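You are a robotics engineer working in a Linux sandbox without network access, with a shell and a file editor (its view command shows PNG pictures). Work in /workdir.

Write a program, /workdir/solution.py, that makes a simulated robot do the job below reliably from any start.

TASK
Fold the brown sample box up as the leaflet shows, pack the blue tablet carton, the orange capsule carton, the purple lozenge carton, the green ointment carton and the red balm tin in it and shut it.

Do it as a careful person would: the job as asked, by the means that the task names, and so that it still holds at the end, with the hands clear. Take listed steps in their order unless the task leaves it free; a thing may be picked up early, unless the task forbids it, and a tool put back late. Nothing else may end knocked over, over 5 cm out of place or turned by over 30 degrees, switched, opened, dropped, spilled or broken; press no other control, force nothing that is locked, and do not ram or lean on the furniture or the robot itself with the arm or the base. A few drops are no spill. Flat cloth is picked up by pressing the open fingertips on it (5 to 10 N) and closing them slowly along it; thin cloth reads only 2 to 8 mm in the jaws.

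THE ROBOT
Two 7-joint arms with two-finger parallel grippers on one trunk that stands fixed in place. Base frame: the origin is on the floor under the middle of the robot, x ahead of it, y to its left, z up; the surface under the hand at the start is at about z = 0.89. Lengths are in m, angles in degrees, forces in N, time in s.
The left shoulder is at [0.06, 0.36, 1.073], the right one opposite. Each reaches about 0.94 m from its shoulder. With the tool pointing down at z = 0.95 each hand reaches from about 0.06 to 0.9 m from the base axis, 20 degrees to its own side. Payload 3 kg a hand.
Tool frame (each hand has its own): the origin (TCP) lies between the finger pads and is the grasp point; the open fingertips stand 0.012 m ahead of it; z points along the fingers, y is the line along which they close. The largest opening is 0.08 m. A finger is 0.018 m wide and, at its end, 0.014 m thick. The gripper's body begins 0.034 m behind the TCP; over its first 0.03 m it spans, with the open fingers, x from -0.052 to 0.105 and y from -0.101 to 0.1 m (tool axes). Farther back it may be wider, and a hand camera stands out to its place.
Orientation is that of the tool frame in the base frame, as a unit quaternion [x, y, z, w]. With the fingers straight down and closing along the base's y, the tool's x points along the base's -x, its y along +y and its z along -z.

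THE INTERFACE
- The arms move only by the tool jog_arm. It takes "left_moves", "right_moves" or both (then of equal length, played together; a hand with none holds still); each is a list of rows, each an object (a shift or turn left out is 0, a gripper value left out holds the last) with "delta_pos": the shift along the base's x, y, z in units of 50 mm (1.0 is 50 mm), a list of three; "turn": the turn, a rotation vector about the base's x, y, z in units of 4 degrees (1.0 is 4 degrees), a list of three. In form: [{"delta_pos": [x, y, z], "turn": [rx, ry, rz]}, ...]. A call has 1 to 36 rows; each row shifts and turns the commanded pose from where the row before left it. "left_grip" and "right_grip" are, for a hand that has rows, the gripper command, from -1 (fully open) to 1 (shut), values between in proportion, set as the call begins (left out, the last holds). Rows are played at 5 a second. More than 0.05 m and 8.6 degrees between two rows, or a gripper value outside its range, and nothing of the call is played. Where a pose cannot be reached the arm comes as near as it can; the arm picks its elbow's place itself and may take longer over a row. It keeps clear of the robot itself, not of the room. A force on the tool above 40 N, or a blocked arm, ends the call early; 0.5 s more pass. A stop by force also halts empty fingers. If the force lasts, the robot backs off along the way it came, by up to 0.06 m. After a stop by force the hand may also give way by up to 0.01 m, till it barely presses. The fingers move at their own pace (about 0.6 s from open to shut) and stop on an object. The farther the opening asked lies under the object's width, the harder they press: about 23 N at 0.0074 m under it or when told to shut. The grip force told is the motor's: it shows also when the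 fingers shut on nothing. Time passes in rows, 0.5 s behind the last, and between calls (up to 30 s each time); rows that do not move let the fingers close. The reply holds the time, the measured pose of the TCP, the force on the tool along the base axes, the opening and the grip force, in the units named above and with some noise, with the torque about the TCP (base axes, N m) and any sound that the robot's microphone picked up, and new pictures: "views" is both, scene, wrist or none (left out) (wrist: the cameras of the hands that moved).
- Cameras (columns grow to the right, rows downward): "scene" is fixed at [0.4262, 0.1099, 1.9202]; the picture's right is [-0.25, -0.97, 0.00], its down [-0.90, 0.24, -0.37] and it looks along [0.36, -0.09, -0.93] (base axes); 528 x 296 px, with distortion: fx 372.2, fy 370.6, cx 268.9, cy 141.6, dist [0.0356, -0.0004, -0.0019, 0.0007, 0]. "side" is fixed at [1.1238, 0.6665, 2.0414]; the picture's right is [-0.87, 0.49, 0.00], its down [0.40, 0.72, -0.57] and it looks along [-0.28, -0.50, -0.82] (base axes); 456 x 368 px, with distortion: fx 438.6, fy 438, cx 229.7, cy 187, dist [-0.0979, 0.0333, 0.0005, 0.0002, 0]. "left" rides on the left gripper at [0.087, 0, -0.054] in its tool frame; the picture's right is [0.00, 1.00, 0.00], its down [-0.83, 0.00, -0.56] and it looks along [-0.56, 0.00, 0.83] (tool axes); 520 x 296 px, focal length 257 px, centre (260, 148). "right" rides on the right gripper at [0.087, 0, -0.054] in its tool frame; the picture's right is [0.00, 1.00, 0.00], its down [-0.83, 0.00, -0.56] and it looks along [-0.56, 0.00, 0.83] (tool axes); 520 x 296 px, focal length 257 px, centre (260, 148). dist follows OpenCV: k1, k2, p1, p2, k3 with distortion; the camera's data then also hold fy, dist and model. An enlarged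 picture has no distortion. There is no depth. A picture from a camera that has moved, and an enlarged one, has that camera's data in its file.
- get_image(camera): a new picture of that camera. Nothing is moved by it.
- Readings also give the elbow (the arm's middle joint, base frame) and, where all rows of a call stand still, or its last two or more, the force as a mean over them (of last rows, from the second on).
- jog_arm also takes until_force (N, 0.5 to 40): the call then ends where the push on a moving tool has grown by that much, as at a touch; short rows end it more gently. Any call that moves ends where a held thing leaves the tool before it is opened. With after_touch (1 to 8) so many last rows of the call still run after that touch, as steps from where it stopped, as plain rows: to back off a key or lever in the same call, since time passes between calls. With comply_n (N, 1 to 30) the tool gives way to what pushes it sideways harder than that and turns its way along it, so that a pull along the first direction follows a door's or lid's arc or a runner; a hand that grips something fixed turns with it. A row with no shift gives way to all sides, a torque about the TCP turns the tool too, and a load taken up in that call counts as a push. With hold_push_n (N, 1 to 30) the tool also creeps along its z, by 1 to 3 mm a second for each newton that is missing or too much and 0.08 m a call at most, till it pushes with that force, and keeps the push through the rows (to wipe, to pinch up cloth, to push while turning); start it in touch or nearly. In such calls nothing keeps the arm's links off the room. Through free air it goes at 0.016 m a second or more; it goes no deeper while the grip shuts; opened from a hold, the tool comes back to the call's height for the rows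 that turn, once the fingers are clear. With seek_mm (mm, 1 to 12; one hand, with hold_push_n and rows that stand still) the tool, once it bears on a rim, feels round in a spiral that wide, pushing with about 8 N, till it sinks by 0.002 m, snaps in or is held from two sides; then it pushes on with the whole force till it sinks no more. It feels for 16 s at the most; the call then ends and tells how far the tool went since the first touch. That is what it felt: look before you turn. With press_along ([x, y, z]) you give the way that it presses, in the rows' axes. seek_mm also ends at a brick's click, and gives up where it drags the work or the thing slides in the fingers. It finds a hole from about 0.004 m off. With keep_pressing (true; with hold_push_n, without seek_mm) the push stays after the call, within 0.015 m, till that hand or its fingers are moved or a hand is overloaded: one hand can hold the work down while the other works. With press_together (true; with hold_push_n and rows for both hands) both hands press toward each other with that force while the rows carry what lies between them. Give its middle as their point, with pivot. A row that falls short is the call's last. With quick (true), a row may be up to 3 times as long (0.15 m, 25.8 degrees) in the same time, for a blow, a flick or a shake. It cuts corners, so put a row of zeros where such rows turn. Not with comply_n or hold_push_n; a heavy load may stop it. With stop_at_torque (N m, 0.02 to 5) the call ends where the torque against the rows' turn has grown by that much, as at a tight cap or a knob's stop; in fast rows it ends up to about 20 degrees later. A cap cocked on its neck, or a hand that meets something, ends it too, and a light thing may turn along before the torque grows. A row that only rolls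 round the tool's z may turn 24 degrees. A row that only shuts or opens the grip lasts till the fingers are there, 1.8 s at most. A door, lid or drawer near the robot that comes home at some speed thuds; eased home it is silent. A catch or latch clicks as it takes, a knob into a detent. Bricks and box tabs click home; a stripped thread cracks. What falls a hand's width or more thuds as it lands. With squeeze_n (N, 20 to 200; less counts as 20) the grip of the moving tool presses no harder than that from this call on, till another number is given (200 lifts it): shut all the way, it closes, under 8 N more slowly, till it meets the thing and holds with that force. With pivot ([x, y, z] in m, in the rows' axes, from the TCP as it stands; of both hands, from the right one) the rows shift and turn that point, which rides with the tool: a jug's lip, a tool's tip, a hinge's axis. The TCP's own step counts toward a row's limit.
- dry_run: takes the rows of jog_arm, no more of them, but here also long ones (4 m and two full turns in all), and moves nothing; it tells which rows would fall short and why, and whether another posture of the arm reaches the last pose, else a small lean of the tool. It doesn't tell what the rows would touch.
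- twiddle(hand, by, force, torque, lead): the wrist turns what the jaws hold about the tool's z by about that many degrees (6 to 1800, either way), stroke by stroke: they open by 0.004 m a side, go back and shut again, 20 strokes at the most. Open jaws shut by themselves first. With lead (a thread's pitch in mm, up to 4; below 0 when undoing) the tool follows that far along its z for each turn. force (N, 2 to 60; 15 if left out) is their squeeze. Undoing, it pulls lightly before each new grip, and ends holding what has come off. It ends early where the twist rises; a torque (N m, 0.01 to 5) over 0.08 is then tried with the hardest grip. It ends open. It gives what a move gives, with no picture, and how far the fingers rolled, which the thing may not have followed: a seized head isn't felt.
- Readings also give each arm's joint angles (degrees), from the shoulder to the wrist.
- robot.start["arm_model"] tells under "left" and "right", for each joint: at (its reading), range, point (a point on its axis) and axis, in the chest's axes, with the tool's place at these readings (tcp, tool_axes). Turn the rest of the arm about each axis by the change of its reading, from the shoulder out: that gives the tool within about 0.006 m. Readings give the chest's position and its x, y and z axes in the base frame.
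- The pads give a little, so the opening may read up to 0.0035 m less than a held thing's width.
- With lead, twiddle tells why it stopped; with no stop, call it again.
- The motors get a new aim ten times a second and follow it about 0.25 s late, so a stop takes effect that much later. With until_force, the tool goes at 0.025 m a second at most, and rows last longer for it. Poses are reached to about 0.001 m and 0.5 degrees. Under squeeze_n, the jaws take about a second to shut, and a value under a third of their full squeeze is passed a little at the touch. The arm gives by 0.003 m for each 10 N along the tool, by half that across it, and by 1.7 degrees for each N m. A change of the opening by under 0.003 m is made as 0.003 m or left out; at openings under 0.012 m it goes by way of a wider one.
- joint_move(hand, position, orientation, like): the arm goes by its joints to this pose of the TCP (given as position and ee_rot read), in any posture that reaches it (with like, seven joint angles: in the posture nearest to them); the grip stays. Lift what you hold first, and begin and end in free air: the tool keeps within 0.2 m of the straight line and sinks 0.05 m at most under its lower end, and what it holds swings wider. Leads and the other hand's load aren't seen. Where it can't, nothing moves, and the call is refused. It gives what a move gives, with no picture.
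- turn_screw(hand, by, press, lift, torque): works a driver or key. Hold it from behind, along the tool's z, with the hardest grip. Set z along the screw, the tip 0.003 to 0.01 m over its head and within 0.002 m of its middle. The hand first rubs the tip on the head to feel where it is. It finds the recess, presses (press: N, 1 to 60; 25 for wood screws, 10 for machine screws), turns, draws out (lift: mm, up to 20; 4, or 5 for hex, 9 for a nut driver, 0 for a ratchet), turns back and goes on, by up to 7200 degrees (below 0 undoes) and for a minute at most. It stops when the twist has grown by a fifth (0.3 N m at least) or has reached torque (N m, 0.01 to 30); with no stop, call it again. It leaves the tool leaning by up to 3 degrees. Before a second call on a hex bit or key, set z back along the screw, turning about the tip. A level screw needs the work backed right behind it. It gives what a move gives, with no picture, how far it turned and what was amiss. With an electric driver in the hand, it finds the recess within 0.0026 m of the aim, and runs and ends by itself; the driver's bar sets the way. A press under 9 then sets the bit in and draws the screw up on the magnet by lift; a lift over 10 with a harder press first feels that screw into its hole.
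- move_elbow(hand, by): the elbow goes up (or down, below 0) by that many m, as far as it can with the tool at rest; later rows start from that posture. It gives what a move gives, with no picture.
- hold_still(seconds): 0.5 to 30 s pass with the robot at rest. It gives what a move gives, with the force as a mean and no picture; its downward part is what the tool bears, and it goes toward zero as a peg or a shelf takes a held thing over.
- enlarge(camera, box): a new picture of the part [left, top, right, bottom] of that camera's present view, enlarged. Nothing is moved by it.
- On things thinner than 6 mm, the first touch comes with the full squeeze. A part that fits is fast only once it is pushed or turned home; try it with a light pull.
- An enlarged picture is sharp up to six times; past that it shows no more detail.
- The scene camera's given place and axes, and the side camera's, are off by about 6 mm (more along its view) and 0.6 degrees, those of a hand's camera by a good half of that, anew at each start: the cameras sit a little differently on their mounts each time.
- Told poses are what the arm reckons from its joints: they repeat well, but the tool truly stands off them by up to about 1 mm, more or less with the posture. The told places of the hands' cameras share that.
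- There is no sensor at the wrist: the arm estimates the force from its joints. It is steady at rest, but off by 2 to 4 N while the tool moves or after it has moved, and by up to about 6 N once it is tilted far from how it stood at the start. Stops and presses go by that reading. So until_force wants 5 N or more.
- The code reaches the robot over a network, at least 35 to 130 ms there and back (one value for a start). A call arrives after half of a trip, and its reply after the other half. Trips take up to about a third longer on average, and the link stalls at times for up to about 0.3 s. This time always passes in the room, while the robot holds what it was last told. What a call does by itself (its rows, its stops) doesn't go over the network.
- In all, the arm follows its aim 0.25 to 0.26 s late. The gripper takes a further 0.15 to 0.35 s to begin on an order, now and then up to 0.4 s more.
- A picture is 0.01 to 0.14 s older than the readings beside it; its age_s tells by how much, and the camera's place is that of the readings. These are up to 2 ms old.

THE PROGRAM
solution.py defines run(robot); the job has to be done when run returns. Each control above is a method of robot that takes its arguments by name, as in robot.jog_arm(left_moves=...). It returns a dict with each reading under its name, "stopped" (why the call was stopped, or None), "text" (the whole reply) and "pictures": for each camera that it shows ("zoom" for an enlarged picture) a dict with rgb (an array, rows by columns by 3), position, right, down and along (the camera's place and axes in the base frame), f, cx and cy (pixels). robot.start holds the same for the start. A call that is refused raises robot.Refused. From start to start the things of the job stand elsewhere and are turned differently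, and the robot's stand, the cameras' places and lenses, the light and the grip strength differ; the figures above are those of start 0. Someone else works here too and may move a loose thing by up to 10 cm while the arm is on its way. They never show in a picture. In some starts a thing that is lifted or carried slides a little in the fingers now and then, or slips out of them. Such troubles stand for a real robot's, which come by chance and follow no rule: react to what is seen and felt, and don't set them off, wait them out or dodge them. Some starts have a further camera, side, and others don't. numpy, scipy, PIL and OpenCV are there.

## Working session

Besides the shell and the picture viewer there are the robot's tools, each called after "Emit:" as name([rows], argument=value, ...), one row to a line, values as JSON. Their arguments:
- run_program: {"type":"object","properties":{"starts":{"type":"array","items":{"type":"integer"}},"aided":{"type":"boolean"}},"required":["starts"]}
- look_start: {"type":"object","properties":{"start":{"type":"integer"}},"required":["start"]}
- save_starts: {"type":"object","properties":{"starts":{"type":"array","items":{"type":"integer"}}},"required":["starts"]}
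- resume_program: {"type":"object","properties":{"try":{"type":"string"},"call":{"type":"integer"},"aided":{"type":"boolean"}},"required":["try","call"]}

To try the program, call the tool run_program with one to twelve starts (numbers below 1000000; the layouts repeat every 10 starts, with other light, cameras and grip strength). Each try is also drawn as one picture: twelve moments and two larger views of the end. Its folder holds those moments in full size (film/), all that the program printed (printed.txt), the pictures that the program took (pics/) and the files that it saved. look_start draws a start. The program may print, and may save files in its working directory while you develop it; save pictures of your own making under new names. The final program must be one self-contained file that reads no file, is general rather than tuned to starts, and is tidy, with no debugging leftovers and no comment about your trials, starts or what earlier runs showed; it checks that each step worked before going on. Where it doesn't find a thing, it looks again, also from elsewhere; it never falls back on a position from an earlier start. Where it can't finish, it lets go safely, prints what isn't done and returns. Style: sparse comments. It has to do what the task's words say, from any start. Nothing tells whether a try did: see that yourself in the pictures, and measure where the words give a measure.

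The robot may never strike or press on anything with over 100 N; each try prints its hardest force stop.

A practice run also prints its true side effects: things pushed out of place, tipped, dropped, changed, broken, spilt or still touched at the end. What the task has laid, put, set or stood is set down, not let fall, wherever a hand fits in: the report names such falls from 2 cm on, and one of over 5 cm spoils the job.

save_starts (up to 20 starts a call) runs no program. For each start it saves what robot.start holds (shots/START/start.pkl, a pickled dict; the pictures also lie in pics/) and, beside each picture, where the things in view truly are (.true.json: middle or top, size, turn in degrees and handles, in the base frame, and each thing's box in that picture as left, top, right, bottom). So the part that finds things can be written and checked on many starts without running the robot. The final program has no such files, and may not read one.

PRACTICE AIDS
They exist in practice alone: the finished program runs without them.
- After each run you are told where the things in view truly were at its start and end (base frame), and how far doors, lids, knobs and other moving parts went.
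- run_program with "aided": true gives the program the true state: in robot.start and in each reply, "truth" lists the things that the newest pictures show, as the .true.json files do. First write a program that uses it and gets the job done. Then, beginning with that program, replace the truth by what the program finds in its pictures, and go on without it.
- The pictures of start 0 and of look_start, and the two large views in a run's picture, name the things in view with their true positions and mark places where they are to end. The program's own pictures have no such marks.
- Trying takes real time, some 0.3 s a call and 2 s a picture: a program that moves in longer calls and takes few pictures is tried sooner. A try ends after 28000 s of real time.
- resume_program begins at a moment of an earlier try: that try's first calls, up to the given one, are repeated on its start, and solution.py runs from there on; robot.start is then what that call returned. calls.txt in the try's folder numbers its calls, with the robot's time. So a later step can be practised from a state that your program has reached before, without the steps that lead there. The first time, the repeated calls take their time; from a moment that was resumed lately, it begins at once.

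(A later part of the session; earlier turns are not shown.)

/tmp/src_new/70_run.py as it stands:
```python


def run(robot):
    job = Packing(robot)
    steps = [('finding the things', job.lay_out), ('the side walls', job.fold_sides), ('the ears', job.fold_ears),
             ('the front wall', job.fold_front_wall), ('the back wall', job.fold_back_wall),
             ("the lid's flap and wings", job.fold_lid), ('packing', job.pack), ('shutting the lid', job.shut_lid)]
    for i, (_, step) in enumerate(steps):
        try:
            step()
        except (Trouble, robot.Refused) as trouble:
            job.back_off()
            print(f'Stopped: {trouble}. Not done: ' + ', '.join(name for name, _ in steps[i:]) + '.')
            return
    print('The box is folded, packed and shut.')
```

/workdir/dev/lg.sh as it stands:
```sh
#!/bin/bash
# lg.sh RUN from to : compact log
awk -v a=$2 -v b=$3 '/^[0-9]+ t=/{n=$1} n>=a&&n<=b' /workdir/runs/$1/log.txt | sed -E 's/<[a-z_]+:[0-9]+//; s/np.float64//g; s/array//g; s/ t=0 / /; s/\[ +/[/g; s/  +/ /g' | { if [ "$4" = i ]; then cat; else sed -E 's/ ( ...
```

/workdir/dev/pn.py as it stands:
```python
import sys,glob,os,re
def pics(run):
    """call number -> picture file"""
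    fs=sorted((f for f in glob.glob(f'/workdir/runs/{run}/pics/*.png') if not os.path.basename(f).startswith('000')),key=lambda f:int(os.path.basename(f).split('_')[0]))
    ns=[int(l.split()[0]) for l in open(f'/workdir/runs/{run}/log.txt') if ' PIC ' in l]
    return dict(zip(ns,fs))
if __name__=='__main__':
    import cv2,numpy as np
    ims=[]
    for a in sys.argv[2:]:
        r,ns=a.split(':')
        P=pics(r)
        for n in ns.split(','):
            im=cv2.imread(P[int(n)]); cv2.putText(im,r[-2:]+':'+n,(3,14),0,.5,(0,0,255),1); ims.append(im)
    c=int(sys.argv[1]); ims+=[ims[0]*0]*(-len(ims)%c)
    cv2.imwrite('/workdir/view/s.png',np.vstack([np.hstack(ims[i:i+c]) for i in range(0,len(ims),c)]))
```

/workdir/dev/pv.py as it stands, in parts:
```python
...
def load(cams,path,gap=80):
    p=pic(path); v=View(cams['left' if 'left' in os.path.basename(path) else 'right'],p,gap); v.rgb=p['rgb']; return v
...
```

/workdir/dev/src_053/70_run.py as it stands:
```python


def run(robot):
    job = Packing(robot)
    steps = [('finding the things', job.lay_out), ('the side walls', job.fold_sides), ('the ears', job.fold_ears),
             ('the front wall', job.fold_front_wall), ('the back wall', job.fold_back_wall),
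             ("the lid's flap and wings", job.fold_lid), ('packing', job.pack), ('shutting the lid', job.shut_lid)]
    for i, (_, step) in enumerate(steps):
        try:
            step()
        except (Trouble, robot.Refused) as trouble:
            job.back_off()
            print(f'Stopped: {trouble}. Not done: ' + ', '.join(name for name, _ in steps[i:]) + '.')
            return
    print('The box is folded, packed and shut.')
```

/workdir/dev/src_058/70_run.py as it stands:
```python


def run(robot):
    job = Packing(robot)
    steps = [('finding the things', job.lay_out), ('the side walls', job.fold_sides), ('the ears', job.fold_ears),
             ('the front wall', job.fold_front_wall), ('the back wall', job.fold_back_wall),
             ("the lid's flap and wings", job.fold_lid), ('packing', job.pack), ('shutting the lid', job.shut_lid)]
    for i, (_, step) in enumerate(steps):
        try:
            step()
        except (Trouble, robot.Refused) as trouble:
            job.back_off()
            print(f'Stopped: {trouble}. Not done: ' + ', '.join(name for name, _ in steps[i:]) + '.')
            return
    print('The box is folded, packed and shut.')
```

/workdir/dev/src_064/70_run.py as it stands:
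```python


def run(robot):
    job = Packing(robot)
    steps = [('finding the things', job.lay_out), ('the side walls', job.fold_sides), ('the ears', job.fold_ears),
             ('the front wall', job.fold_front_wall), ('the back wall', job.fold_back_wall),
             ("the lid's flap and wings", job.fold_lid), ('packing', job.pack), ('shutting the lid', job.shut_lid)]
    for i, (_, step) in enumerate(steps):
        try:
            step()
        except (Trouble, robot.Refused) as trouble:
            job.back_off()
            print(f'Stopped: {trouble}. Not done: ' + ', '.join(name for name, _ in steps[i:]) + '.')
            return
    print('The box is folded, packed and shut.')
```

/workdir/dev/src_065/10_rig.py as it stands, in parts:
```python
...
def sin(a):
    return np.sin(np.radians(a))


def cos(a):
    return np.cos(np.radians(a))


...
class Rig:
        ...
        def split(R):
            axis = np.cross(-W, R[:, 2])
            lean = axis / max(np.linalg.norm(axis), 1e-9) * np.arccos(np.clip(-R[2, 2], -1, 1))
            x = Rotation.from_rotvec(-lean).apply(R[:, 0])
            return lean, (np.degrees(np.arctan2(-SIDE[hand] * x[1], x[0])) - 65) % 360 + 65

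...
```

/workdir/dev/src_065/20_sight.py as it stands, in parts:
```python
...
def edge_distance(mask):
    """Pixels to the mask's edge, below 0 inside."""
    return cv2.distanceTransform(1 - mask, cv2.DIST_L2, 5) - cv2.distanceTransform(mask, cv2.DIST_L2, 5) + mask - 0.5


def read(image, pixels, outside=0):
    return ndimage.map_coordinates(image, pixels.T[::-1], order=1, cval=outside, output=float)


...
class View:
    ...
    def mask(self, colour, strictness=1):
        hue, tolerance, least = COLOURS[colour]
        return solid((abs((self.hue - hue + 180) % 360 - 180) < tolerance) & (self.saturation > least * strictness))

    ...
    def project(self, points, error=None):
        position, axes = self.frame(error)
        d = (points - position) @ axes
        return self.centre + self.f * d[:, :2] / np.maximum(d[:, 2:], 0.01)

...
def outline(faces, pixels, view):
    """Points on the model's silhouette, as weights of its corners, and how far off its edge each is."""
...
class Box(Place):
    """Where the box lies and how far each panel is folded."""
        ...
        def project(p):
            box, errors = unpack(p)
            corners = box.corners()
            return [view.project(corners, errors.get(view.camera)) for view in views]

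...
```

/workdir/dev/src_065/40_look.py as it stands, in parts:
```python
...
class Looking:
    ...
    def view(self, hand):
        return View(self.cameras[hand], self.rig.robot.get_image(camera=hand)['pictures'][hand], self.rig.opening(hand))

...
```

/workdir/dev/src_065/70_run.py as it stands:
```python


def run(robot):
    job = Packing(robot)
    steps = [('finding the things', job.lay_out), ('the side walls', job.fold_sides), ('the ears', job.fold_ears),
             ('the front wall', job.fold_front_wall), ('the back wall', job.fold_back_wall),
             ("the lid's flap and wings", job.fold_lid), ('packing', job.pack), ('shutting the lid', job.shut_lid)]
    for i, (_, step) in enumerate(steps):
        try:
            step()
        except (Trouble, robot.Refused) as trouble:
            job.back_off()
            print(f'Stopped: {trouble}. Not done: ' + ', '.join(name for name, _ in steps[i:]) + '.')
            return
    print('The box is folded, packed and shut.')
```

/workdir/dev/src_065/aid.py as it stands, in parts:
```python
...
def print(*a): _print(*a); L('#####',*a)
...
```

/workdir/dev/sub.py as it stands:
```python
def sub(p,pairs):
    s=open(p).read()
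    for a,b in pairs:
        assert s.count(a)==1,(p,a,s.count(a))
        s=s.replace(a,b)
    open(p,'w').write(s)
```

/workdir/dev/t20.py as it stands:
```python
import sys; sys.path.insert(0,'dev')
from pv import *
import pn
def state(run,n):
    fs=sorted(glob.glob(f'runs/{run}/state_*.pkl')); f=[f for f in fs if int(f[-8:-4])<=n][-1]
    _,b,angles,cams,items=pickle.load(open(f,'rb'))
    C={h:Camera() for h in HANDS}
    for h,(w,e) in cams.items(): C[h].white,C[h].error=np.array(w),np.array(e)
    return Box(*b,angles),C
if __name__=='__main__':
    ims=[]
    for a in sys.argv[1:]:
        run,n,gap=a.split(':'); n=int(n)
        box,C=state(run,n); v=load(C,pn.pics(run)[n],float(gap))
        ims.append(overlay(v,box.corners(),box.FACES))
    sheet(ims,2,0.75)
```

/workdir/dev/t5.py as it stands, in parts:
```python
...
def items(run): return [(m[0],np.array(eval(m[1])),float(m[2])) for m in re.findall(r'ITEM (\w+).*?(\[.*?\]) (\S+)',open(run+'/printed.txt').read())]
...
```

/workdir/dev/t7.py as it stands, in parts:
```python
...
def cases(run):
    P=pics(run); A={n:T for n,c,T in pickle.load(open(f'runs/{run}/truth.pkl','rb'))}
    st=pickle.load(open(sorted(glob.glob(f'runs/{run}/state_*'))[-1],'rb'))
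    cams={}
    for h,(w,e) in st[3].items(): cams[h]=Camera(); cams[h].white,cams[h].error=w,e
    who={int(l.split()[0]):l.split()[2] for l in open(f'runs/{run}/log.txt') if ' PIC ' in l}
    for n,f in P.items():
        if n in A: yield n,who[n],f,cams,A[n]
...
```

```bash
cd /workdir; grep -n LOOK runs/065_start100/log.txt | tail -7 | cut -c1-200; python3 dev/t20.py 065_start100:494:26 065_start100:364:57; dev/lg.sh 065_start100 371 400 i 200 | grep -v park
```

```text
542:LOOK [0.6182 0.0427] -0.6 true at None front=85 top=90 inner=90 back=39 lid=7 flap=53 ns=90 nw=90 nfe=86 nbe=90 fs=89 fw=90 ffe=85 fbe=87
578:LOOK [0.6183 0.0432] -0.6 true at None front=85 top=90 inner=90 back=40 lid=6 flap=53 ns=89 nw=91 nfe=86 nbe=90 fs=88 fw=91 ffe=85 fbe=88
613:LOOK [0.6182 0.0432] -0.7 true at None front=85 top=90 inner=90 back=39 lid=6 flap=52 ns=89 nw=90 nfe=86 nbe=90 fs=88 fw=90 ffe=85 fbe=88
658:LOOK [0.6186 0.0396] -1.0 true at None front=85 top=90 inner=90 back=39 lid=6 flap=52 ns=89 nw=90 nfe=86 nbe=91 fs=88 fw=91 ffe=85 fbe=88
686:LOOK [0.6219 0.0395] -1.0 true at None front=85 top=90 inner=90 back=39 lid=6 flap=52 ns=88 nw=89 nfe=85 nbe=91 fs=89 fw=91 ffe=84 fbe=88
714:LOOK [0.6203 0.0416] -0.5 true at None front=86 top=90 inner=90 back=46 lid=8 flap=57 ns=89 nw=92 nfe=86 nbe=91 fs=89 fw=90 ffe=84 fbe=88
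755:LOOK [0.6216 0.0411] -1.2 true at None front=84 top=90 inner=90 back=87 lid=92 flap=88 ns=87 nw=92 nfe=86 nbe=91 fs=89 fw=90 ffe=85 fbe=88
372 look:779 PIC left 
373 look:779 PIC right 
 settle 0.91
LOOK [0.6182 0.0433] -0.7 true at None front=85 top=90 inner=90 back=39 lid=7 flap=53 ns=89 nw=91 nfe=85 nbe=90 fs=89 fw=91 ffe=86 fbe=87
374 t=843 inspect:847 | R [32.6 -349.5 160. ] F[-1 0 -2] o79.4 g0
375 t=845 inspect:847 | R [39.9 -382.2 140.1] F[0 0 -2] o79.4 g0
376 inspect:847 PIC right 
377 t=849 inspect:847 | R [38.2 -380.6 139.8] F[0 -1 -2] o79.4 g0
378 inspect:847 PIC right 
379 t=853 inspect:847 | R [38.3 -380.6 140.3] F[0 -1 -1] o79.4 g0
380 inspect:847 PIC right 
 POSED blue 0.44 [64.8 -396.9 12.9] x [-0.02 -1. -0.02] z [-0.11 -0.01 0.99] TRUE None
 LAID blue [0.678 -0.354] -92 level 3.4 pitch -0 [72. 42. 19.] upset False
381 t=862 hover:1348 | R [65.1 -397.2 83.6] F[1 -1 -1] o57.4 g0
382 hover:1349 PIC right 
 SIGHT blue True (([0.677, -0.354]), -92, (3.424948669249307)) None [-0.08, 0.85, -0.11, 0.95, 0.09, 0.7, 0.75, 0.9]
383 t=866 step_over:1368 | R [63.2 -397.2 82.2] F[1 -1 0] o79.4 g0
384 t=868 take:1374 | R [64.5 -396.5 38.5] F[-2 -3 -2] o79.4 g0
385 t=869 take:1375 | R [65. -396.5 13.1] F[-2 -1 -1] o79.4 g0
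386 t=871 take:1376 | R [65.1 -396.6 13.3] F[-1 -1 -3] o70.4 g22
387 t=872 take:1380 | R [64.5 -397. 37.9] F[0 -2 -3] o70.4 g22
388 t=876 carry:1400 | R [164.5 -156.5 68.7] F[-1 1 -2] o70.4 g22
389 t=877 set_down:1409 | R [164.6 -156.2 22.1] F[-1 1 -1] o70.4 g22
390 t=880 set_down:1410 | R [164.6 -156.3 9.3] F[-1 0 1] o70.4 g22
391 t=881 set_down:1412 | R [164.6 -156.4 9.3] F[-1 0 0] o77.2 g0
392 t=882 set_down:1414 | R [165.2 -156.6 54.9] F[-1 0 -4] o77.2 g0
393 t=884 hover:1348 | R [163.3 -156.6 78.3] F[-1 0 -1] o58.3 g0
394 hover:1349 PIC right 
 SIGHT blue True (([0.781, -0.114]), -1, 0) None [0.77, 0.45, 0.7, 0.45, 0.71, 0.62, 0.92, 0.62]
395 t=888 hover:1348 | R [165.4 -155.8 77.9] F[-1 0 -2] o58.3 g0
396 hover:1349 PIC right 
 SIGHT blue True (([0.781, -0.112]), 0, 0) None [0.12, 0.88, 0.53, 0.89, 0.88, 0.05, 0.9, 0.65]
397 t=890 step_over:1368 | R [164. -153.1 77.9] F[0 -1 -1] o58.3 g0
398 t=891 take:1374 | R [165. -153.2 33.6] F[-1 1 -2] o58.3 g0
399 t=893 take:1375 | R [164.6 -153.2 7.6] F[0 -1 -1] o58.3 g0
400 t=895 take:1376 | R [164.7 -153.2 7.8] F[1 -1 -1] o40.7 g22
```

View /workdir/view/s.png

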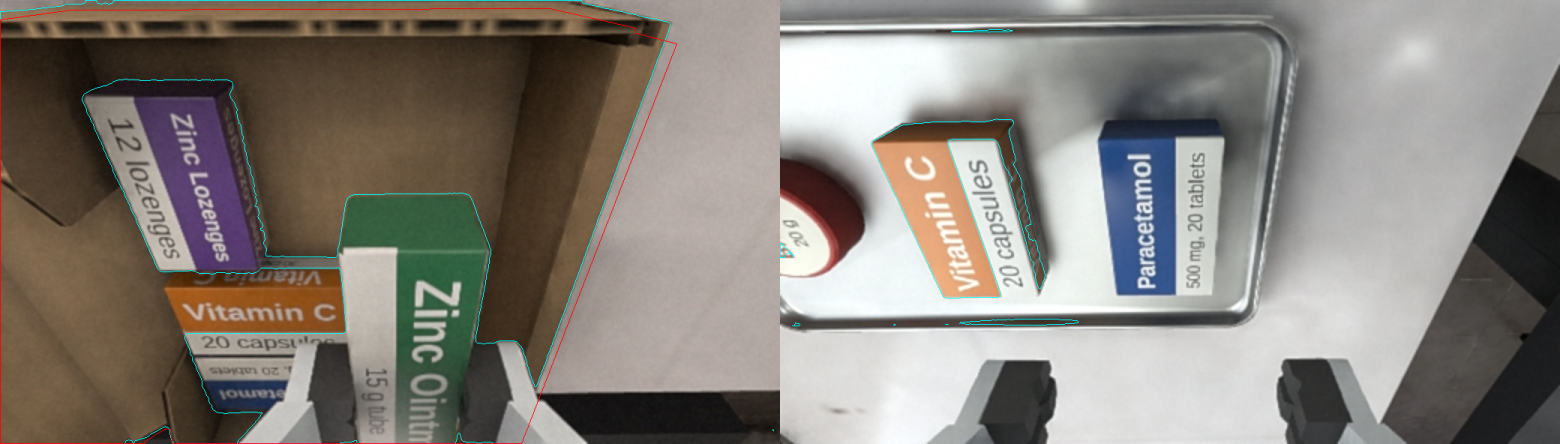

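```bash
cd /workdir; cat > dev/t22.py <<'EOF'
import sys,re; sys.path.insert(0,'dev')
from t20 import *
from multiprocessing import Pool
def over(box,view,bound):
    corners=box.corners(); pixels=view.project(corners)
    weights,_=outline(box.FACES,pixels,view)
    depth=(weights@corners-view.position)@view.axes[:,2]
    m=view.mask('brown'); m=m&view.valid if bound else m
    return -read(edge_distance(m),weights@pixels)*depth*1000/view.f
def bad(b): return np.sum(b>7)>18+0.2*len(b) or np.sum(abs(b)<7)<0.15*len(b)-3
def job(run):
    P=pn.pics(run); L=open(f'runs/{run}/log.txt').read().split('\n'); out=[]; rng=np.random.default_rng(1); gaps={'left':80,'right':80}; who=''; groups={}
    for i,l in enumerate(L):
        for h,g in re.findall(r'\| ([LR]) .*? o([0-9.]+)',l): gaps['left' if h=='L' else 'right']=float(g)
        m=re.match(r'(\d+) t=\d+ (\S+)',l)
        if not m: continue
        if 'confirm' in l and 'PIC' in l: groups.setdefault((last,who),[]).append((int(m.group(1)),gaps[l.split()[4]]))
        elif 'PIC' not in l: who=re.sub(r':\d+','',m.group(2)); last=int(m.group(1))
    for (last,who),ns in groups.items():
        box,C=state(run,ns[0][0]); vs=[load(C,P[n],g) for n,g in ns]
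        r=[any(bad(over(box,v,b)) for v in vs) for b in (0,1)]
        for d in (20,35,60,100):
            a=rng.uniform(0,360); bb=Box(box.origin[0]+d*cos(a)/1000,box.origin[1]+d*sin(a)/1000,box.yaw,box.angles)
            for b in (0,1):
                try: r.append(any(bad(over(bb,v,b)) for v in vs))
                except Exception as e: r.append(True); print('EXC',run,ns,d,e)
        out.append((who,r))
    return out
if __name__=='__main__':
    R={}
    for o in Pool(4).map(job,sys.argv[1:]):
        for who,r in o: R.setdefault(who,[]).append(r)
    for who,r in R.items(): print('%-32s n=%3d'%(who,len(r)),np.mean(r,0).round(2))
EOF
nproc; time python3 dev/t22.py 065_start10{0,1,2,3,4,5,6,7} 064_start9{8,9}
```

```text
2
approach<hold                    n= 73 [0.   0.   0.96 0.95 0.92 0.86 0.9  0.85 0.99 0.81]
approach<slide                   n= 20 [0.   0.   0.6  0.55 0.9  0.9  0.5  0.5  1.   0.5 ]
approach<roll_front_wall         n= 10 [0.  0.  0.1 0.1 1.  1.  1.  0.9 1.  1. ]
approach<seat_front_wall         n= 10 [0.  0.  0.1 0.  0.7 0.7 1.  0.4 1.  1. ]
approach<hold_wall               n= 40 [0.   0.   1.   1.   1.   1.   0.75 0.75 0.8  0.75]
carry<put_in                     n= 56 [0.12 0.   0.82 0.68 0.8  0.71 0.68 0.48 0.7  0.62]
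approach<tuck_lid_in             n= 10 [0.  0.  0.8 0.6 1.  1.  1.  1.  1.  1. ]
real	0m45.269s
user	1m25.985s
sys	0m1.155s
```

```bash
cd /workdir; python3 - <<'EOF'
import sys; sys.path.insert(0,'dev')
from sub import sub
sub('dev/t22.py',[("""    m=view.mask('brown'); m=m&view.valid if bound else m
    return -read(edge_distance(m),weights@pixels)*depth*1000/view.f
""","""    m=view.mask('brown'); far=-read(edge_distance(m),weights@pixels)*depth*1000/view.f
    if not bound: return far
    room=-read(edge_distance(view.valid),weights@pixels)*depth*1000/view.f
    return far[(far<7)|(room>5)]
""")])
EOF
python3 dev/t22.py 065_start10{0,1,2,3,4,5,6,7} 064_start9{8,9}
```

```text
approach<hold                    n= 73 [0.   0.   0.96 0.96 0.92 0.9  0.9  0.86 0.99 0.9 ]
approach<slide                   n= 20 [0.   0.   0.6  0.55 0.9  0.9  0.5  0.5  1.   1.  ]
approach<roll_front_wall         n= 10 [0.  0.  0.1 0.1 1.  1.  1.  1.  1.  1. ]
approach<seat_front_wall         n= 10 [0.  0.  0.1 0.1 0.7 0.7 1.  1.  1.  1. ]
approach<hold_wall               n= 40 [0.   0.   1.   1.   1.   1.   0.75 0.75 0.8  0.78]
carry<put_in                     n= 56 [0.12 0.   0.82 0.71 0.8  0.71 0.68 0.61 0.7  0.68]
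approach<tuck_lid_in             n= 10 [0.  0.  0.8 0.7 1.  1.  1.  1.  1.  1. ]
```

```bash
cd /workdir; python3 - <<'EOF'
import sys; sys.path.insert(0,'dev')
from sub import sub
sub('src/70_run.py',[("except (Trouble, robot.Refused) as trouble:","except Exception as trouble:")])
EOF
dev/b.sh r7.py
```

```text
(no output)
```

Emit:
run_program(starts=[110,111,112,113,114,115,116,117,118,119], aided=true)

```text
start 110: the program ran to its end; ended at 1432 s after 626 calls; force stops 0; side effects: none; picture: runs/066_start110/film.png
truly, at the start (base frame, m): brown sample box middle [0.694, -0.035, 0.891], turned 12.0 degrees; blue tablet carton middle [0.653, -0.338, 0.903], turned -91.0 degrees; brown sample box inside top [0.693, -0.034, 0.893], turned 12.0 degrees; orange capsule carton middle [0.728, -0.34, 0.903], turned -91.0 degrees; purple lozenge carton middle [0.944, 0.301, 0.903], turned -166.0 degrees; green ointment carton middle [0.965, 0.219, 0.904], turned -166.0 degrees; red balm tin middle [0.803, -0.342, 0.903], turned -91.0 degrees; brown sample box left lid wing middle [0.546, 0.131, 0.891], turned to 0.0 degrees (shut 90.0, open 0.0); brown sample box lid middle [0.654, 0.151, 0.891], turned to -0.0 degrees (shut 90.0, open 0.0); brown sample box left back ear middle [0.556, 0.034, 0.891], turned to 0.0 degrees (shut 90.0, open 0.0); brown sample box back wall middle [0.673, 0.06, 0.891], turned to -0.0 degrees (shut 90.0, open 0.0); brown sample box lid flap middle [0.635, 0.237, 0.891], turned to 0.0 degrees (shut 90.0, open 0.0); brown sample box right lid wing middle [0.76, 0.176, 0.891], turned to 0.0 degrees (shut 90.0, open 0.0); brown sample box left side middle [0.576, -0.061, 0.891], turned to 0.0 degrees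 (shut 90.0, open 0.0); steel sample tray middle [0.728, -0.34, 0.896], turned -91.0 degrees; brown sample box left front ear middle [0.597, -0.158, 0.891], turned to -0.0 degrees (shut 90.0, open 0.0)
truly, at the end (base frame, m): brown sample box middle [0.619, 0.033, 0.891], turned 0.0 degrees; blue tablet carton middle [0.556, 0.062, 0.902], turned -90.0 degrees; brown sample box inside top [0.619, 0.034, 0.893], turned 0.0 degrees; orange capsule carton middle [0.601, 0.063, 0.902], turned -91.0 degrees; purple lozenge carton middle [0.664, 0.079, 0.902], turned -179.0 degrees; red balm tin middle [0.666, 0.025, 0.902], turned -92.0 degrees; brown sample box wall top middle [0.62, -0.038, 0.939], turned to 86.5 degrees (shut 90.0, open 0.0); brown sample box front wall middle [0.62, -0.042, 0.915], turned to 89.4 degrees (shut 90.0, open 0.0); brown sample box lid flap middle [0.62, -0.03, 0.919], turned to 86.8 degrees (shut 90.0, open 0.0); brown sample box inner wall middle [0.62, -0.035, 0.916], turned to 92.6 degrees (shut 90.0, open 0.0); brown sample box left front ear middle [0.552, -0.039, 0.915], turned to 89.6 degrees (shut 90.0, open 0.0); brown sample box lid middle [0.619, 0.04, 0.938], turned to 92.8 degrees (shut 90.0, open 0.0); brown sample box right lid wing middle [0.711, 0.037, 0.92], turned to 89.5 degrees (shut 90.0, open 0.0); brown sample box left lid wing middle [0.527, 0.036, 0.92], turned to 90.1 degrees (shut 90.0, open 0.0); brown sample box right side middle [0.716, 0.033, 0.915], turned to 89.2 degrees (shut 90.0, open 0.0); brown sample box left side middle [0.522, 0.032, 0.915], turned to 89.2 degrees (shut 90.0, open 0.0)
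truly, parts that move: brown sample box left lid wing turns from 90 (shut) to 0 (open) degrees: 0 at the start, 0 to 153.4 on the way, 90.1 at the end; brown sample box lid turns from 90 (shut) to 0 (open) degrees: -0 at the start, -0.2 to 92.8 on the way, 92.8 at the end; brown sample box left back ear turns from 90 (shut) to 0 (open) degrees: 0 at the start, -5.1 to 142 on the way, 89.4 at the end; brown sample box back wall turns from 90 (shut) to 0 (open) degrees: -0 at the start, -1.9 to 90.6 on the way, 87.4 at the end; brown sample box lid flap turns from 90 (shut) to 0 (open) degrees: 0 at the start, 0 to 117.6 on the way, 86.8 at the end; brown sample box right lid wing turns from 90 (shut) to 0 (open) degrees: 0 at the start, 0 to 152.3 on the way, 89.5 at the end; brown sample box left side turns from 90 (shut) to 0 (open) degrees: 0 at the start, 0 to 137.9 on the way, 89.2 at the end; brown sample box left front ear turns from 90 (shut) to 0 (open) degrees: -0 at the start, -4.9 to 144.2 on the way, 89.6 at the end
Trying again: stopped in row 3 (left hand): the held thing left the tool; the commanded pose is now the measured one
Trying again: forced
Trying again: FORCED lid with flap outside
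The box is folded, packed and shut.

start 111: the program ran to its end; ended at 1883 s after 832 calls; force stops 0; side effects: none; picture: runs/066_start111/film.png
truly, at the start (base frame, m): brown sample box middle [0.668, 0.011, 0.891], turned 13.0 degrees; blue tablet carton middle [0.707, -0.325, 0.903], turned -88.0 degrees; brown sample box inside top [0.668, 0.013, 0.893], turned 13.0 degrees; orange capsule carton middle [0.782, -0.322, 0.903], turned -88.0 degrees; purple lozenge carton middle [0.915, 0.278, 0.903], turned -165.0 degrees; green ointment carton middle [0.937, 0.196, 0.904], turned -165.0 degrees; red balm tin middle [0.857, -0.319, 0.903], turned -88.0 degrees; brown sample box lid middle [0.626, 0.197, 0.891], turned to -0.0 degrees (shut 90.0, open 0.0); brown sample box back wall middle [0.646, 0.107, 0.891], turned to -0.0 degrees (shut 90.0, open 0.0); brown sample box right lid wing middle [0.732, 0.224, 0.891], turned to 0.0 degrees (shut 90.0, open 0.0); brown sample box right back ear middle [0.763, 0.133, 0.891], turned to 0.0 degrees (shut 90.0, open 0.0); brown sample box lid flap middle [0.606, 0.283, 0.891], turned to 0.0 degrees (shut 90.0, open 0.0); brown sample box left lid wing middle [0.518, 0.175, 0.891], turned to 0.0 degrees (shut 90.0, open 0.0); brown sample box left back ear middle [0.53, 0.079, 0.891], turned to 0.0 degrees (shut 90.0, open 0.0); brown sample box right side middle [0.785, 0.038, 0.891], turned to 0.0 degrees (shut 90.0, open 0.0); brown sample box left side middle [0.551, -0.016, 0.891], turned to 0.0 degrees (shut 90.0, open 0.0)
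truly, at the end (base frame, m): brown sample box middle [0.62, 0.04, 0.891], turned 0.0 degrees; blue tablet carton middle [0.556, 0.07, 0.902], turned -90.0 degrees; brown sample box inside top [0.62, 0.042, 0.893], turned 0.0 degrees; orange capsule carton middle [0.601, 0.071, 0.902], turned -90.0 degrees; purple lozenge carton middle [0.666, 0.088, 0.902], turned -179.0 degrees; green ointment carton middle [0.591, 0.003, 0.903], turned -180.0 degrees; red balm tin middle [0.667, 0.036, 0.902], turned -83.0 degrees; brown sample box wall top middle [0.62, -0.031, 0.939], turned to 85.6 degrees (shut 90.0, open 0.0); brown sample box front wall middle [0.62, -0.034, 0.915], turned to 89.4 degrees (shut 90.0, open 0.0); brown sample box lid flap middle [0.62, -0.023, 0.921], turned to 87.5 degrees (shut 90.0, open 0.0); brown sample box inner wall middle [0.62, -0.027, 0.916], turned to 93.5 degrees (shut 90.0, open 0.0); brown sample box left front ear middle [0.553, -0.031, 0.915], turned to 89.6 degrees (shut 90.0, open 0.0); brown sample box right front ear middle [0.688, -0.031, 0.915], turned to 89.6 degrees (shut 90.0, open 0.0); brown sample box lid middle [0.62, 0.047, 0.939], turned to 91.9 degrees (shut 90.0, open 0.0); brown sample box left lid wing middle [0.528, 0.044, 0.922], turned to 91.0 degrees (shut 90.0, open 0.0); brown sample box right lid wing middle [0.712, 0.044, 0.922], turned to 89.1 degrees (shut 90.0, open 0.0)
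truly, parts that move: brown sample box lid turns from 90 (shut) to 0 (open) degrees: -0 at the start, -0.2 to 92 on the way, 91.9 at the end; brown sample box back wall turns from 90 (shut) to 0 (open) degrees: -0 at the start, -1.4 to 90.5 on the way, 87.2 at the end; brown sample box right lid wing turns from 90 (shut) to 0 (open) degrees: 0 at the start, 0 to 151.5 on the way, 89.1 at the end; brown sample box right back ear turns from 90 (shut) to 0 (open) degrees: 0 at the start, -6.8 to 142.7 on the way, 89.4 at the end; brown sample box lid flap turns from 90 (shut) to 0 (open) degrees: 0 at the start, 0 to 115.8 on the way, 87.5 at the end; brown sample box left lid wing turns from 90 (shut) to 0 (open) degrees: 0 at the start, 0 to 154.7 on the way, 91 at the end; brown sample box left back ear turns from 90 (shut) to 0 (open) degrees: 0 at the start, -6.8 to 142.7 on the way, 89.4 at the end; brown sample box right side turns from 90 (shut) to 0 (open) degrees: 0 at the start, 0 to 139.1 on the way, 89 at the end
Trying again: stopped in row 1 (left hand): the held thing left the tool; the commanded pose is now the measured one
Trying again: forced
Trying again: forced
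Trying again: forced
Trying again: stopped in row 1 (left hand): the held thing left the tool; the commanded pose is now the measured one
Trying again: the green ointment carton is not between the fingers
Trying again: stopped in row 5 (left hand): the held thing left the tool; the commanded pose is now the measured one
Trying again: the green ointment carton is not between the fingers
The box is folded, packed and shut.

start 112: the program ran to its end; ended at 1543 s after 699 calls; force stops 1, the hardest at 40 N; side effects: none; picture: runs/066_start112/film.png
truly, at the start (base frame, m): brown sample box middle [0.689, -0.02, 0.891], turned 12.0 degrees; blue tablet carton middle [0.602, -0.33, 0.903], turned -80.0 degrees; brown sample box inside top [0.689, -0.019, 0.893], turned 12.0 degrees; orange capsule carton middle [0.676, -0.317, 0.903], turned -80.0 degrees; purple lozenge carton middle [0.91, 0.277, 0.903], turned -166.0 degrees; green ointment carton middle [0.931, 0.194, 0.904], turned -166.0 degrees; red balm tin middle [0.75, -0.305, 0.903], turned -80.0 degrees; brown sample box left lid wing middle [0.543, 0.147, 0.891], turned to 0.0 degrees (shut 90.0, open 0.0); brown sample box lid middle [0.651, 0.166, 0.891], turned to -0.0 degrees (shut 90.0, open 0.0); brown sample box left back ear middle [0.552, 0.051, 0.891], turned to 0.0 degrees (shut 90.0, open 0.0); brown sample box lid flap middle [0.633, 0.252, 0.891], turned to 0.0 degrees (shut 90.0, open 0.0); brown sample box back wall middle [0.67, 0.076, 0.891], turned to -0.0 degrees (shut 90.0, open 0.0); steel sample tray middle [0.676, -0.317, 0.896], turned -80.0 degrees; brown sample box left side middle [0.571, -0.044, 0.891], turned to 0.0 degrees (shut 90.0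, open 0.0); brown sample box right lid wing middle [0.758, 0.191, 0.891], turned to 0.0 degrees (shut 90.0, open 0.0); brown sample box left front ear middle [0.592, -0.142, 0.891], turned to -0.0 degrees (shut 90.0, open 0.0)
truly, at the end (base frame, m): brown sample box middle [0.62, 0.036, 0.891], turned 0.0 degrees; blue tablet carton middle [0.556, 0.066, 0.902], turned -89.0 degrees; brown sample box inside top [0.62, 0.038, 0.893], turned 0.0 degrees; orange capsule carton middle [0.6, 0.068, 0.902], turned -92.0 degrees; purple lozenge carton middle [0.665, 0.084, 0.902], turned -179.0 degrees; green ointment carton middle [0.592, 0.0, 0.903], turned -180.0 degrees; red balm tin middle [0.665, 0.032, 0.902], turned 132.0 degrees; brown sample box wall top middle [0.621, -0.035, 0.939], turned to 86.8 degrees (shut 90.0, open 0.0); brown sample box front wall middle [0.621, -0.038, 0.915], turned to 89.4 degrees (shut 90.0, open 0.0); brown sample box lid flap middle [0.62, -0.027, 0.92], turned to 87.1 degrees (shut 90.0, open 0.0); brown sample box inner wall middle [0.62, -0.031, 0.916], turned to 92.3 degrees (shut 90.0, open 0.0); brown sample box right front ear middle [0.688, -0.034, 0.915], turned to 89.6 degrees (shut 90.0, open 0.0); brown sample box left front ear middle [0.553, -0.035, 0.915], turned to 89.6 degrees (shut 90.0, open 0.0); brown sample box lid middle [0.62, 0.043, 0.939], turned to 92.4 degrees (shut 90.0, open 0.0); steel sample tray middle [0.676, -0.317, 0.896], turned -80.0 degrees; brown sample box right lid wing middle [0.712, 0.041, 0.921], turned to 88.6 degrees (shut 90.0, open 0.0)
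truly, parts that move: brown sample box left lid wing turns from 90 (shut) to 0 (open) degrees: 0 at the start, 0 to 152.2 on the way, 89.3 at the end; brown sample box lid turns from 90 (shut) to 0 (open) degrees: -0 at the start, -0.2 to 92.4 on the way, 92.4 at the end; brown sample box left back ear turns from 90 (shut) to 0 (open) degrees: 0 at the start, -6.3 to 142.6 on the way, 89.4 at the end; brown sample box lid flap turns from 90 (shut) to 0 (open) degrees: 0 at the start, 0 to 117.2 on the way, 87.1 at the end; brown sample box back wall turns from 90 (shut) to 0 (open) degrees: -0 at the start, -2.4 to 90.6 on the way, 87.3 at the end; brown sample box left side turns from 90 (shut) to 0 (open) degrees: 0 at the start, 0 to 138.7 on the way, 89.1 at the end; brown sample box right lid wing turns from 90 (shut) to 0 (open) degrees: 0 at the start, 0 to 151.3 on the way, 88.6 at the end; brown sample box left front ear turns from 90 (shut) to 0 (open) degrees: -0 at the start, -6.1 to 144.4 on the way, 89.6 at the end
Trying again: stopped in row 1 (right hand): the force on the tool passed its limit at 40 N (the readings are from after the stop); the commanded pose is now the measured one
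Trying again: forced
Trying again: forced
Trying again: FORCED lid with flap outside
The box is folded, packed and shut.

start 113: the program ran to its end; ended at 1405 s after 616 calls; force stops 0; side effects: none; picture: runs/066_start113/film.png
truly, at the start (base frame, m): brown sample box middle [0.645, -0.008, 0.891], turned -19.0 degrees; blue tablet carton middle [0.614, -0.298, 0.903], turned -106.0 degrees; brown sample box inside top [0.646, -0.006, 0.893], turned -19.0 degrees; orange capsule carton middle [0.686, -0.318, 0.903], turned -106.0 degrees; purple lozenge carton middle [0.925, 0.254, 0.903], turned -158.0 degrees; green ointment carton middle [0.957, 0.175, 0.904], turned -158.0 degrees; red balm tin middle [0.758, -0.338, 0.903], turned -106.0 degrees; brown sample box inner wall middle [0.597, -0.151, 0.891], turned to -0.0 degrees (shut 90.0, open 0.0); steel sample tray middle [0.686, -0.318, 0.896], turned -106.0 degrees; brown sample box left back ear middle [0.563, 0.123, 0.891], turned to 0.0 degrees (shut 90.0, open 0.0); brown sample box wall top middle [0.605, -0.126, 0.891], turned to -0.0 degrees (shut 90.0, open 0.0); brown sample box left side middle [0.531, 0.031, 0.891], turned to 0.0 degrees (shut 90.0, open 0.0); brown sample box front wall middle [0.614, -0.1, 0.891], turned to -0.0 degrees (shut 90.0, open 0.0); brown sample box left lid wing middle [0.603, 0.211, 0.891], turned to 0.0 degrees (shut 90.0, open 0.0); brown sample box right front ear middle [0.727, -0.141, 0.891], turned to -0.0 degrees (shut 90.0, open 0.0); brown sample box back wall middle [0.677, 0.085, 0.891], turned to -0.0 degrees (shut 90.0, open 0.0)
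truly, at the end (base frame, m): brown sample box middle [0.622, 0.039, 0.891], turned 0.0 degrees; blue tablet carton middle [0.559, 0.07, 0.902], turned -90.0 degrees; brown sample box inside top [0.622, 0.04, 0.893], turned 0.0 degrees; orange capsule carton middle [0.602, 0.068, 0.902], turned -90.0 degrees; purple lozenge carton middle [0.665, 0.086, 0.902], turned 180.0 degrees; green ointment carton middle [0.592, 0.005, 0.903], turned 180.0 degrees; red balm tin middle [0.667, 0.032, 0.902], turned -106.0 degrees; brown sample box wall top middle [0.621, -0.032, 0.939], turned to 87.2 degrees (shut 90.0, open 0.0); brown sample box front wall middle [0.621, -0.036, 0.915], turned to 89.4 degrees (shut 90.0, open 0.0); brown sample box inner wall middle [0.621, -0.029, 0.916], turned to 92.0 degrees (shut 90.0, open 0.0); brown sample box lid flap middle [0.621, -0.024, 0.918], turned to 86.7 degrees (shut 90.0, open 0.0); brown sample box left front ear middle [0.554, -0.032, 0.915], turned to 89.6 degrees (shut 90.0, open 0.0); brown sample box right front ear middle [0.689, -0.033, 0.915], turned to 89.6 degrees (shut 90.0, open 0.0); brown sample box lid middle [0.622, 0.046, 0.938], turned to 93.0 degrees (shut 90.0, open 0.0); steel sample tray middle [0.686, -0.318, 0.896], turned -106.0 degrees; brown sample box left lid wing middle [0.53, 0.043, 0.92], turned to 90.5 degrees (shut 90.0, open 0.0)
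truly, parts that move: brown sample box inner wall turns from 90 (shut) to 0 (open) degrees: -0 at the start, -0 to 107.9 on the way, 92 at the end; brown sample box left back ear turns from 90 (shut) to 0 (open) degrees: 0 at the start, -7.3 to 142.5 on the way, 89.4 at the end; brown sample box wall top turns from 90 (shut) to 0 (open) degrees: -0 at the start, -0.3 to 98.4 on the way, 87.2 at the end; brown sample box left side turns from 90 (shut) to 0 (open) degrees: 0 at the start, 0 to 139.5 on the way, 89.1 at the end; brown sample box front wall turns from 90 (shut) to 0 (open) degrees: -0 at the start, -0.2 to 90.8 on the way, 89.4 at the end; brown sample box left lid wing turns from 90 (shut) to 0 (open) degrees: 0 at the start, 0 to 153.4 on the way, 90.5 at the end; brown sample box right front ear turns from 90 (shut) to 0 (open) degrees: -0 at the start, -6.7 to 143.1 on the way, 89.6 at the end; brown sample box back wall turns from 90 (shut) to 0 (open) degrees: -0 at the start, -1.4 to 90.5 on the way, 87.5 at the end
Trying again: forced
Trying again: the green ointment carton is not between the fingers
Trying again: FORCED abort of the lid
The box is folded, packed and shut.

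start 114: the program ran to its end; ended at 1638 s after 727 calls; force stops 0; side effects: none; picture: runs/066_start114/film.png
truly, at the start (base frame, m): brown sample box middle [0.714, -0.027, 0.891], turned 11.0 degrees; blue tablet carton middle [0.614, -0.345, 0.903], turned -86.0 degrees; brown sample box inside top [0.714, -0.025, 0.893], turned 11.0 degrees; orange capsule carton middle [0.689, -0.34, 0.903], turned -86.0 degrees; purple lozenge carton middle [0.937, 0.291, 0.903], turned -156.0 degrees; green ointment carton middle [0.971, 0.213, 0.904], turned -156.0 degrees; red balm tin middle [0.764, -0.335, 0.903], turned -86.0 degrees; brown sample box left front ear middle [0.614, -0.147, 0.891], turned to -0.0 degrees (shut 90.0, open 0.0); brown sample box left lid wing middle [0.57, 0.143, 0.891], turned to 0.0 degrees (shut 90.0, open 0.0); brown sample box lid flap middle [0.662, 0.247, 0.891], turned to 0.0 degrees (shut 90.0, open 0.0); brown sample box lid middle [0.679, 0.16, 0.891], turned to -0.0 degrees (shut 90.0, open 0.0); brown sample box left side middle [0.596, -0.049, 0.891], turned to 0.0 degrees (shut 90.0, open 0.0); steel sample tray middle [0.689, -0.34, 0.896], turned -86.0 degrees; brown sample box left back ear middle [0.578, 0.047, 0.891], turned to 0.0 degrees (shut 90.0, open 0.0); brown sample box inner wall middle [0.742, -0.175, 0.891], turned to -0.0 degrees (shut 90.0, open 0.0); brown sample box wall top middle [0.737, -0.149, 0.891], turned to -0.0 degrees (shut 90.0, open 0.0)
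truly, at the end (base frame, m): brown sample box middle [0.621, 0.035, 0.891], turned 1.0 degrees; blue tablet carton middle [0.557, 0.065, 0.902], turned 91.0 degrees; brown sample box inside top [0.621, 0.037, 0.893], turned 1.0 degrees; orange capsule carton middle [0.601, 0.067, 0.902], turned -90.0 degrees; purple lozenge carton middle [0.665, 0.083, 0.902], turned -179.0 degrees; green ointment carton middle [0.593, -0.002, 0.903], turned -179.0 degrees; red balm tin middle [0.666, 0.03, 0.902], turned -86.0 degrees; brown sample box wall top middle [0.621, -0.036, 0.939], turned to 85.4 degrees (shut 90.0, open 0.0); brown sample box front wall middle [0.621, -0.039, 0.915], turned to 89.4 degrees (shut 90.0, open 0.0); brown sample box lid flap middle [0.621, -0.027, 0.919], turned to 86.9 degrees (shut 90.0, open 0.0); brown sample box inner wall middle [0.621, -0.032, 0.916], turned to 93.7 degrees (shut 90.0, open 0.0); brown sample box right front ear middle [0.689, -0.035, 0.915], turned to 89.6 degrees (shut 90.0, open 0.0); brown sample box left front ear middle [0.554, -0.036, 0.915], turned to 89.6 degrees (shut 90.0, open 0.0); brown sample box lid middle [0.621, 0.042, 0.938], turned to 92.7 degrees (shut 90.0, open 0.0); steel sample tray middle [0.689, -0.34, 0.896], turned -86.0 degrees; brown sample box right lid wing middle [0.713, 0.04, 0.92], turned to 89.8 degrees (shut 90.0, open 0.0)
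truly, parts that move: brown sample box left front ear turns from 90 (shut) to 0 (open) degrees: -0 at the start, -6.7 to 144.4 on the way, 89.6 at the end; brown sample box left lid wing turns from 90 (shut) to 0 (open) degrees: 0 at the start, 0 to 153 on the way, 89.9 at the end; brown sample box lid flap turns from 90 (shut) to 0 (open) degrees: 0 at the start, 0 to 117.9 on the way, 86.9 at the end; brown sample box lid turns from 90 (shut) to 0 (open) degrees: -0 at the start, -0.2 to 92.7 on the way, 92.7 at the end; brown sample box left side turns from 90 (shut) to 0 (open) degrees: 0 at the start, 0 to 139.2 on the way, 89.2 at the end; brown sample box left back ear turns from 90 (shut) to 0 (open) degrees: 0 at the start, -6.8 to 142.6 on the way, 89.4 at the end; brown sample box inner wall turns from 90 (shut) to 0 (open) degrees: -0 at the start, -0 to 108.8 on the way, 93.7 at the end; brown sample box wall top turns from 90 (shut) to 0 (open) degrees: -0 at the start, -0.3 to 98.2 on the way, 85.4 at the end
Trying again: forced
Trying again: forced
Trying again: forced
Trying again: the box is not where it was
Trying again: FORCED lid with flap outside
The box is folded, packed and shut.

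start 115: the program ran to its end; ended at 1342 s after 612 calls; force stops 0; side effects: none; picture: runs/066_start115/film.png
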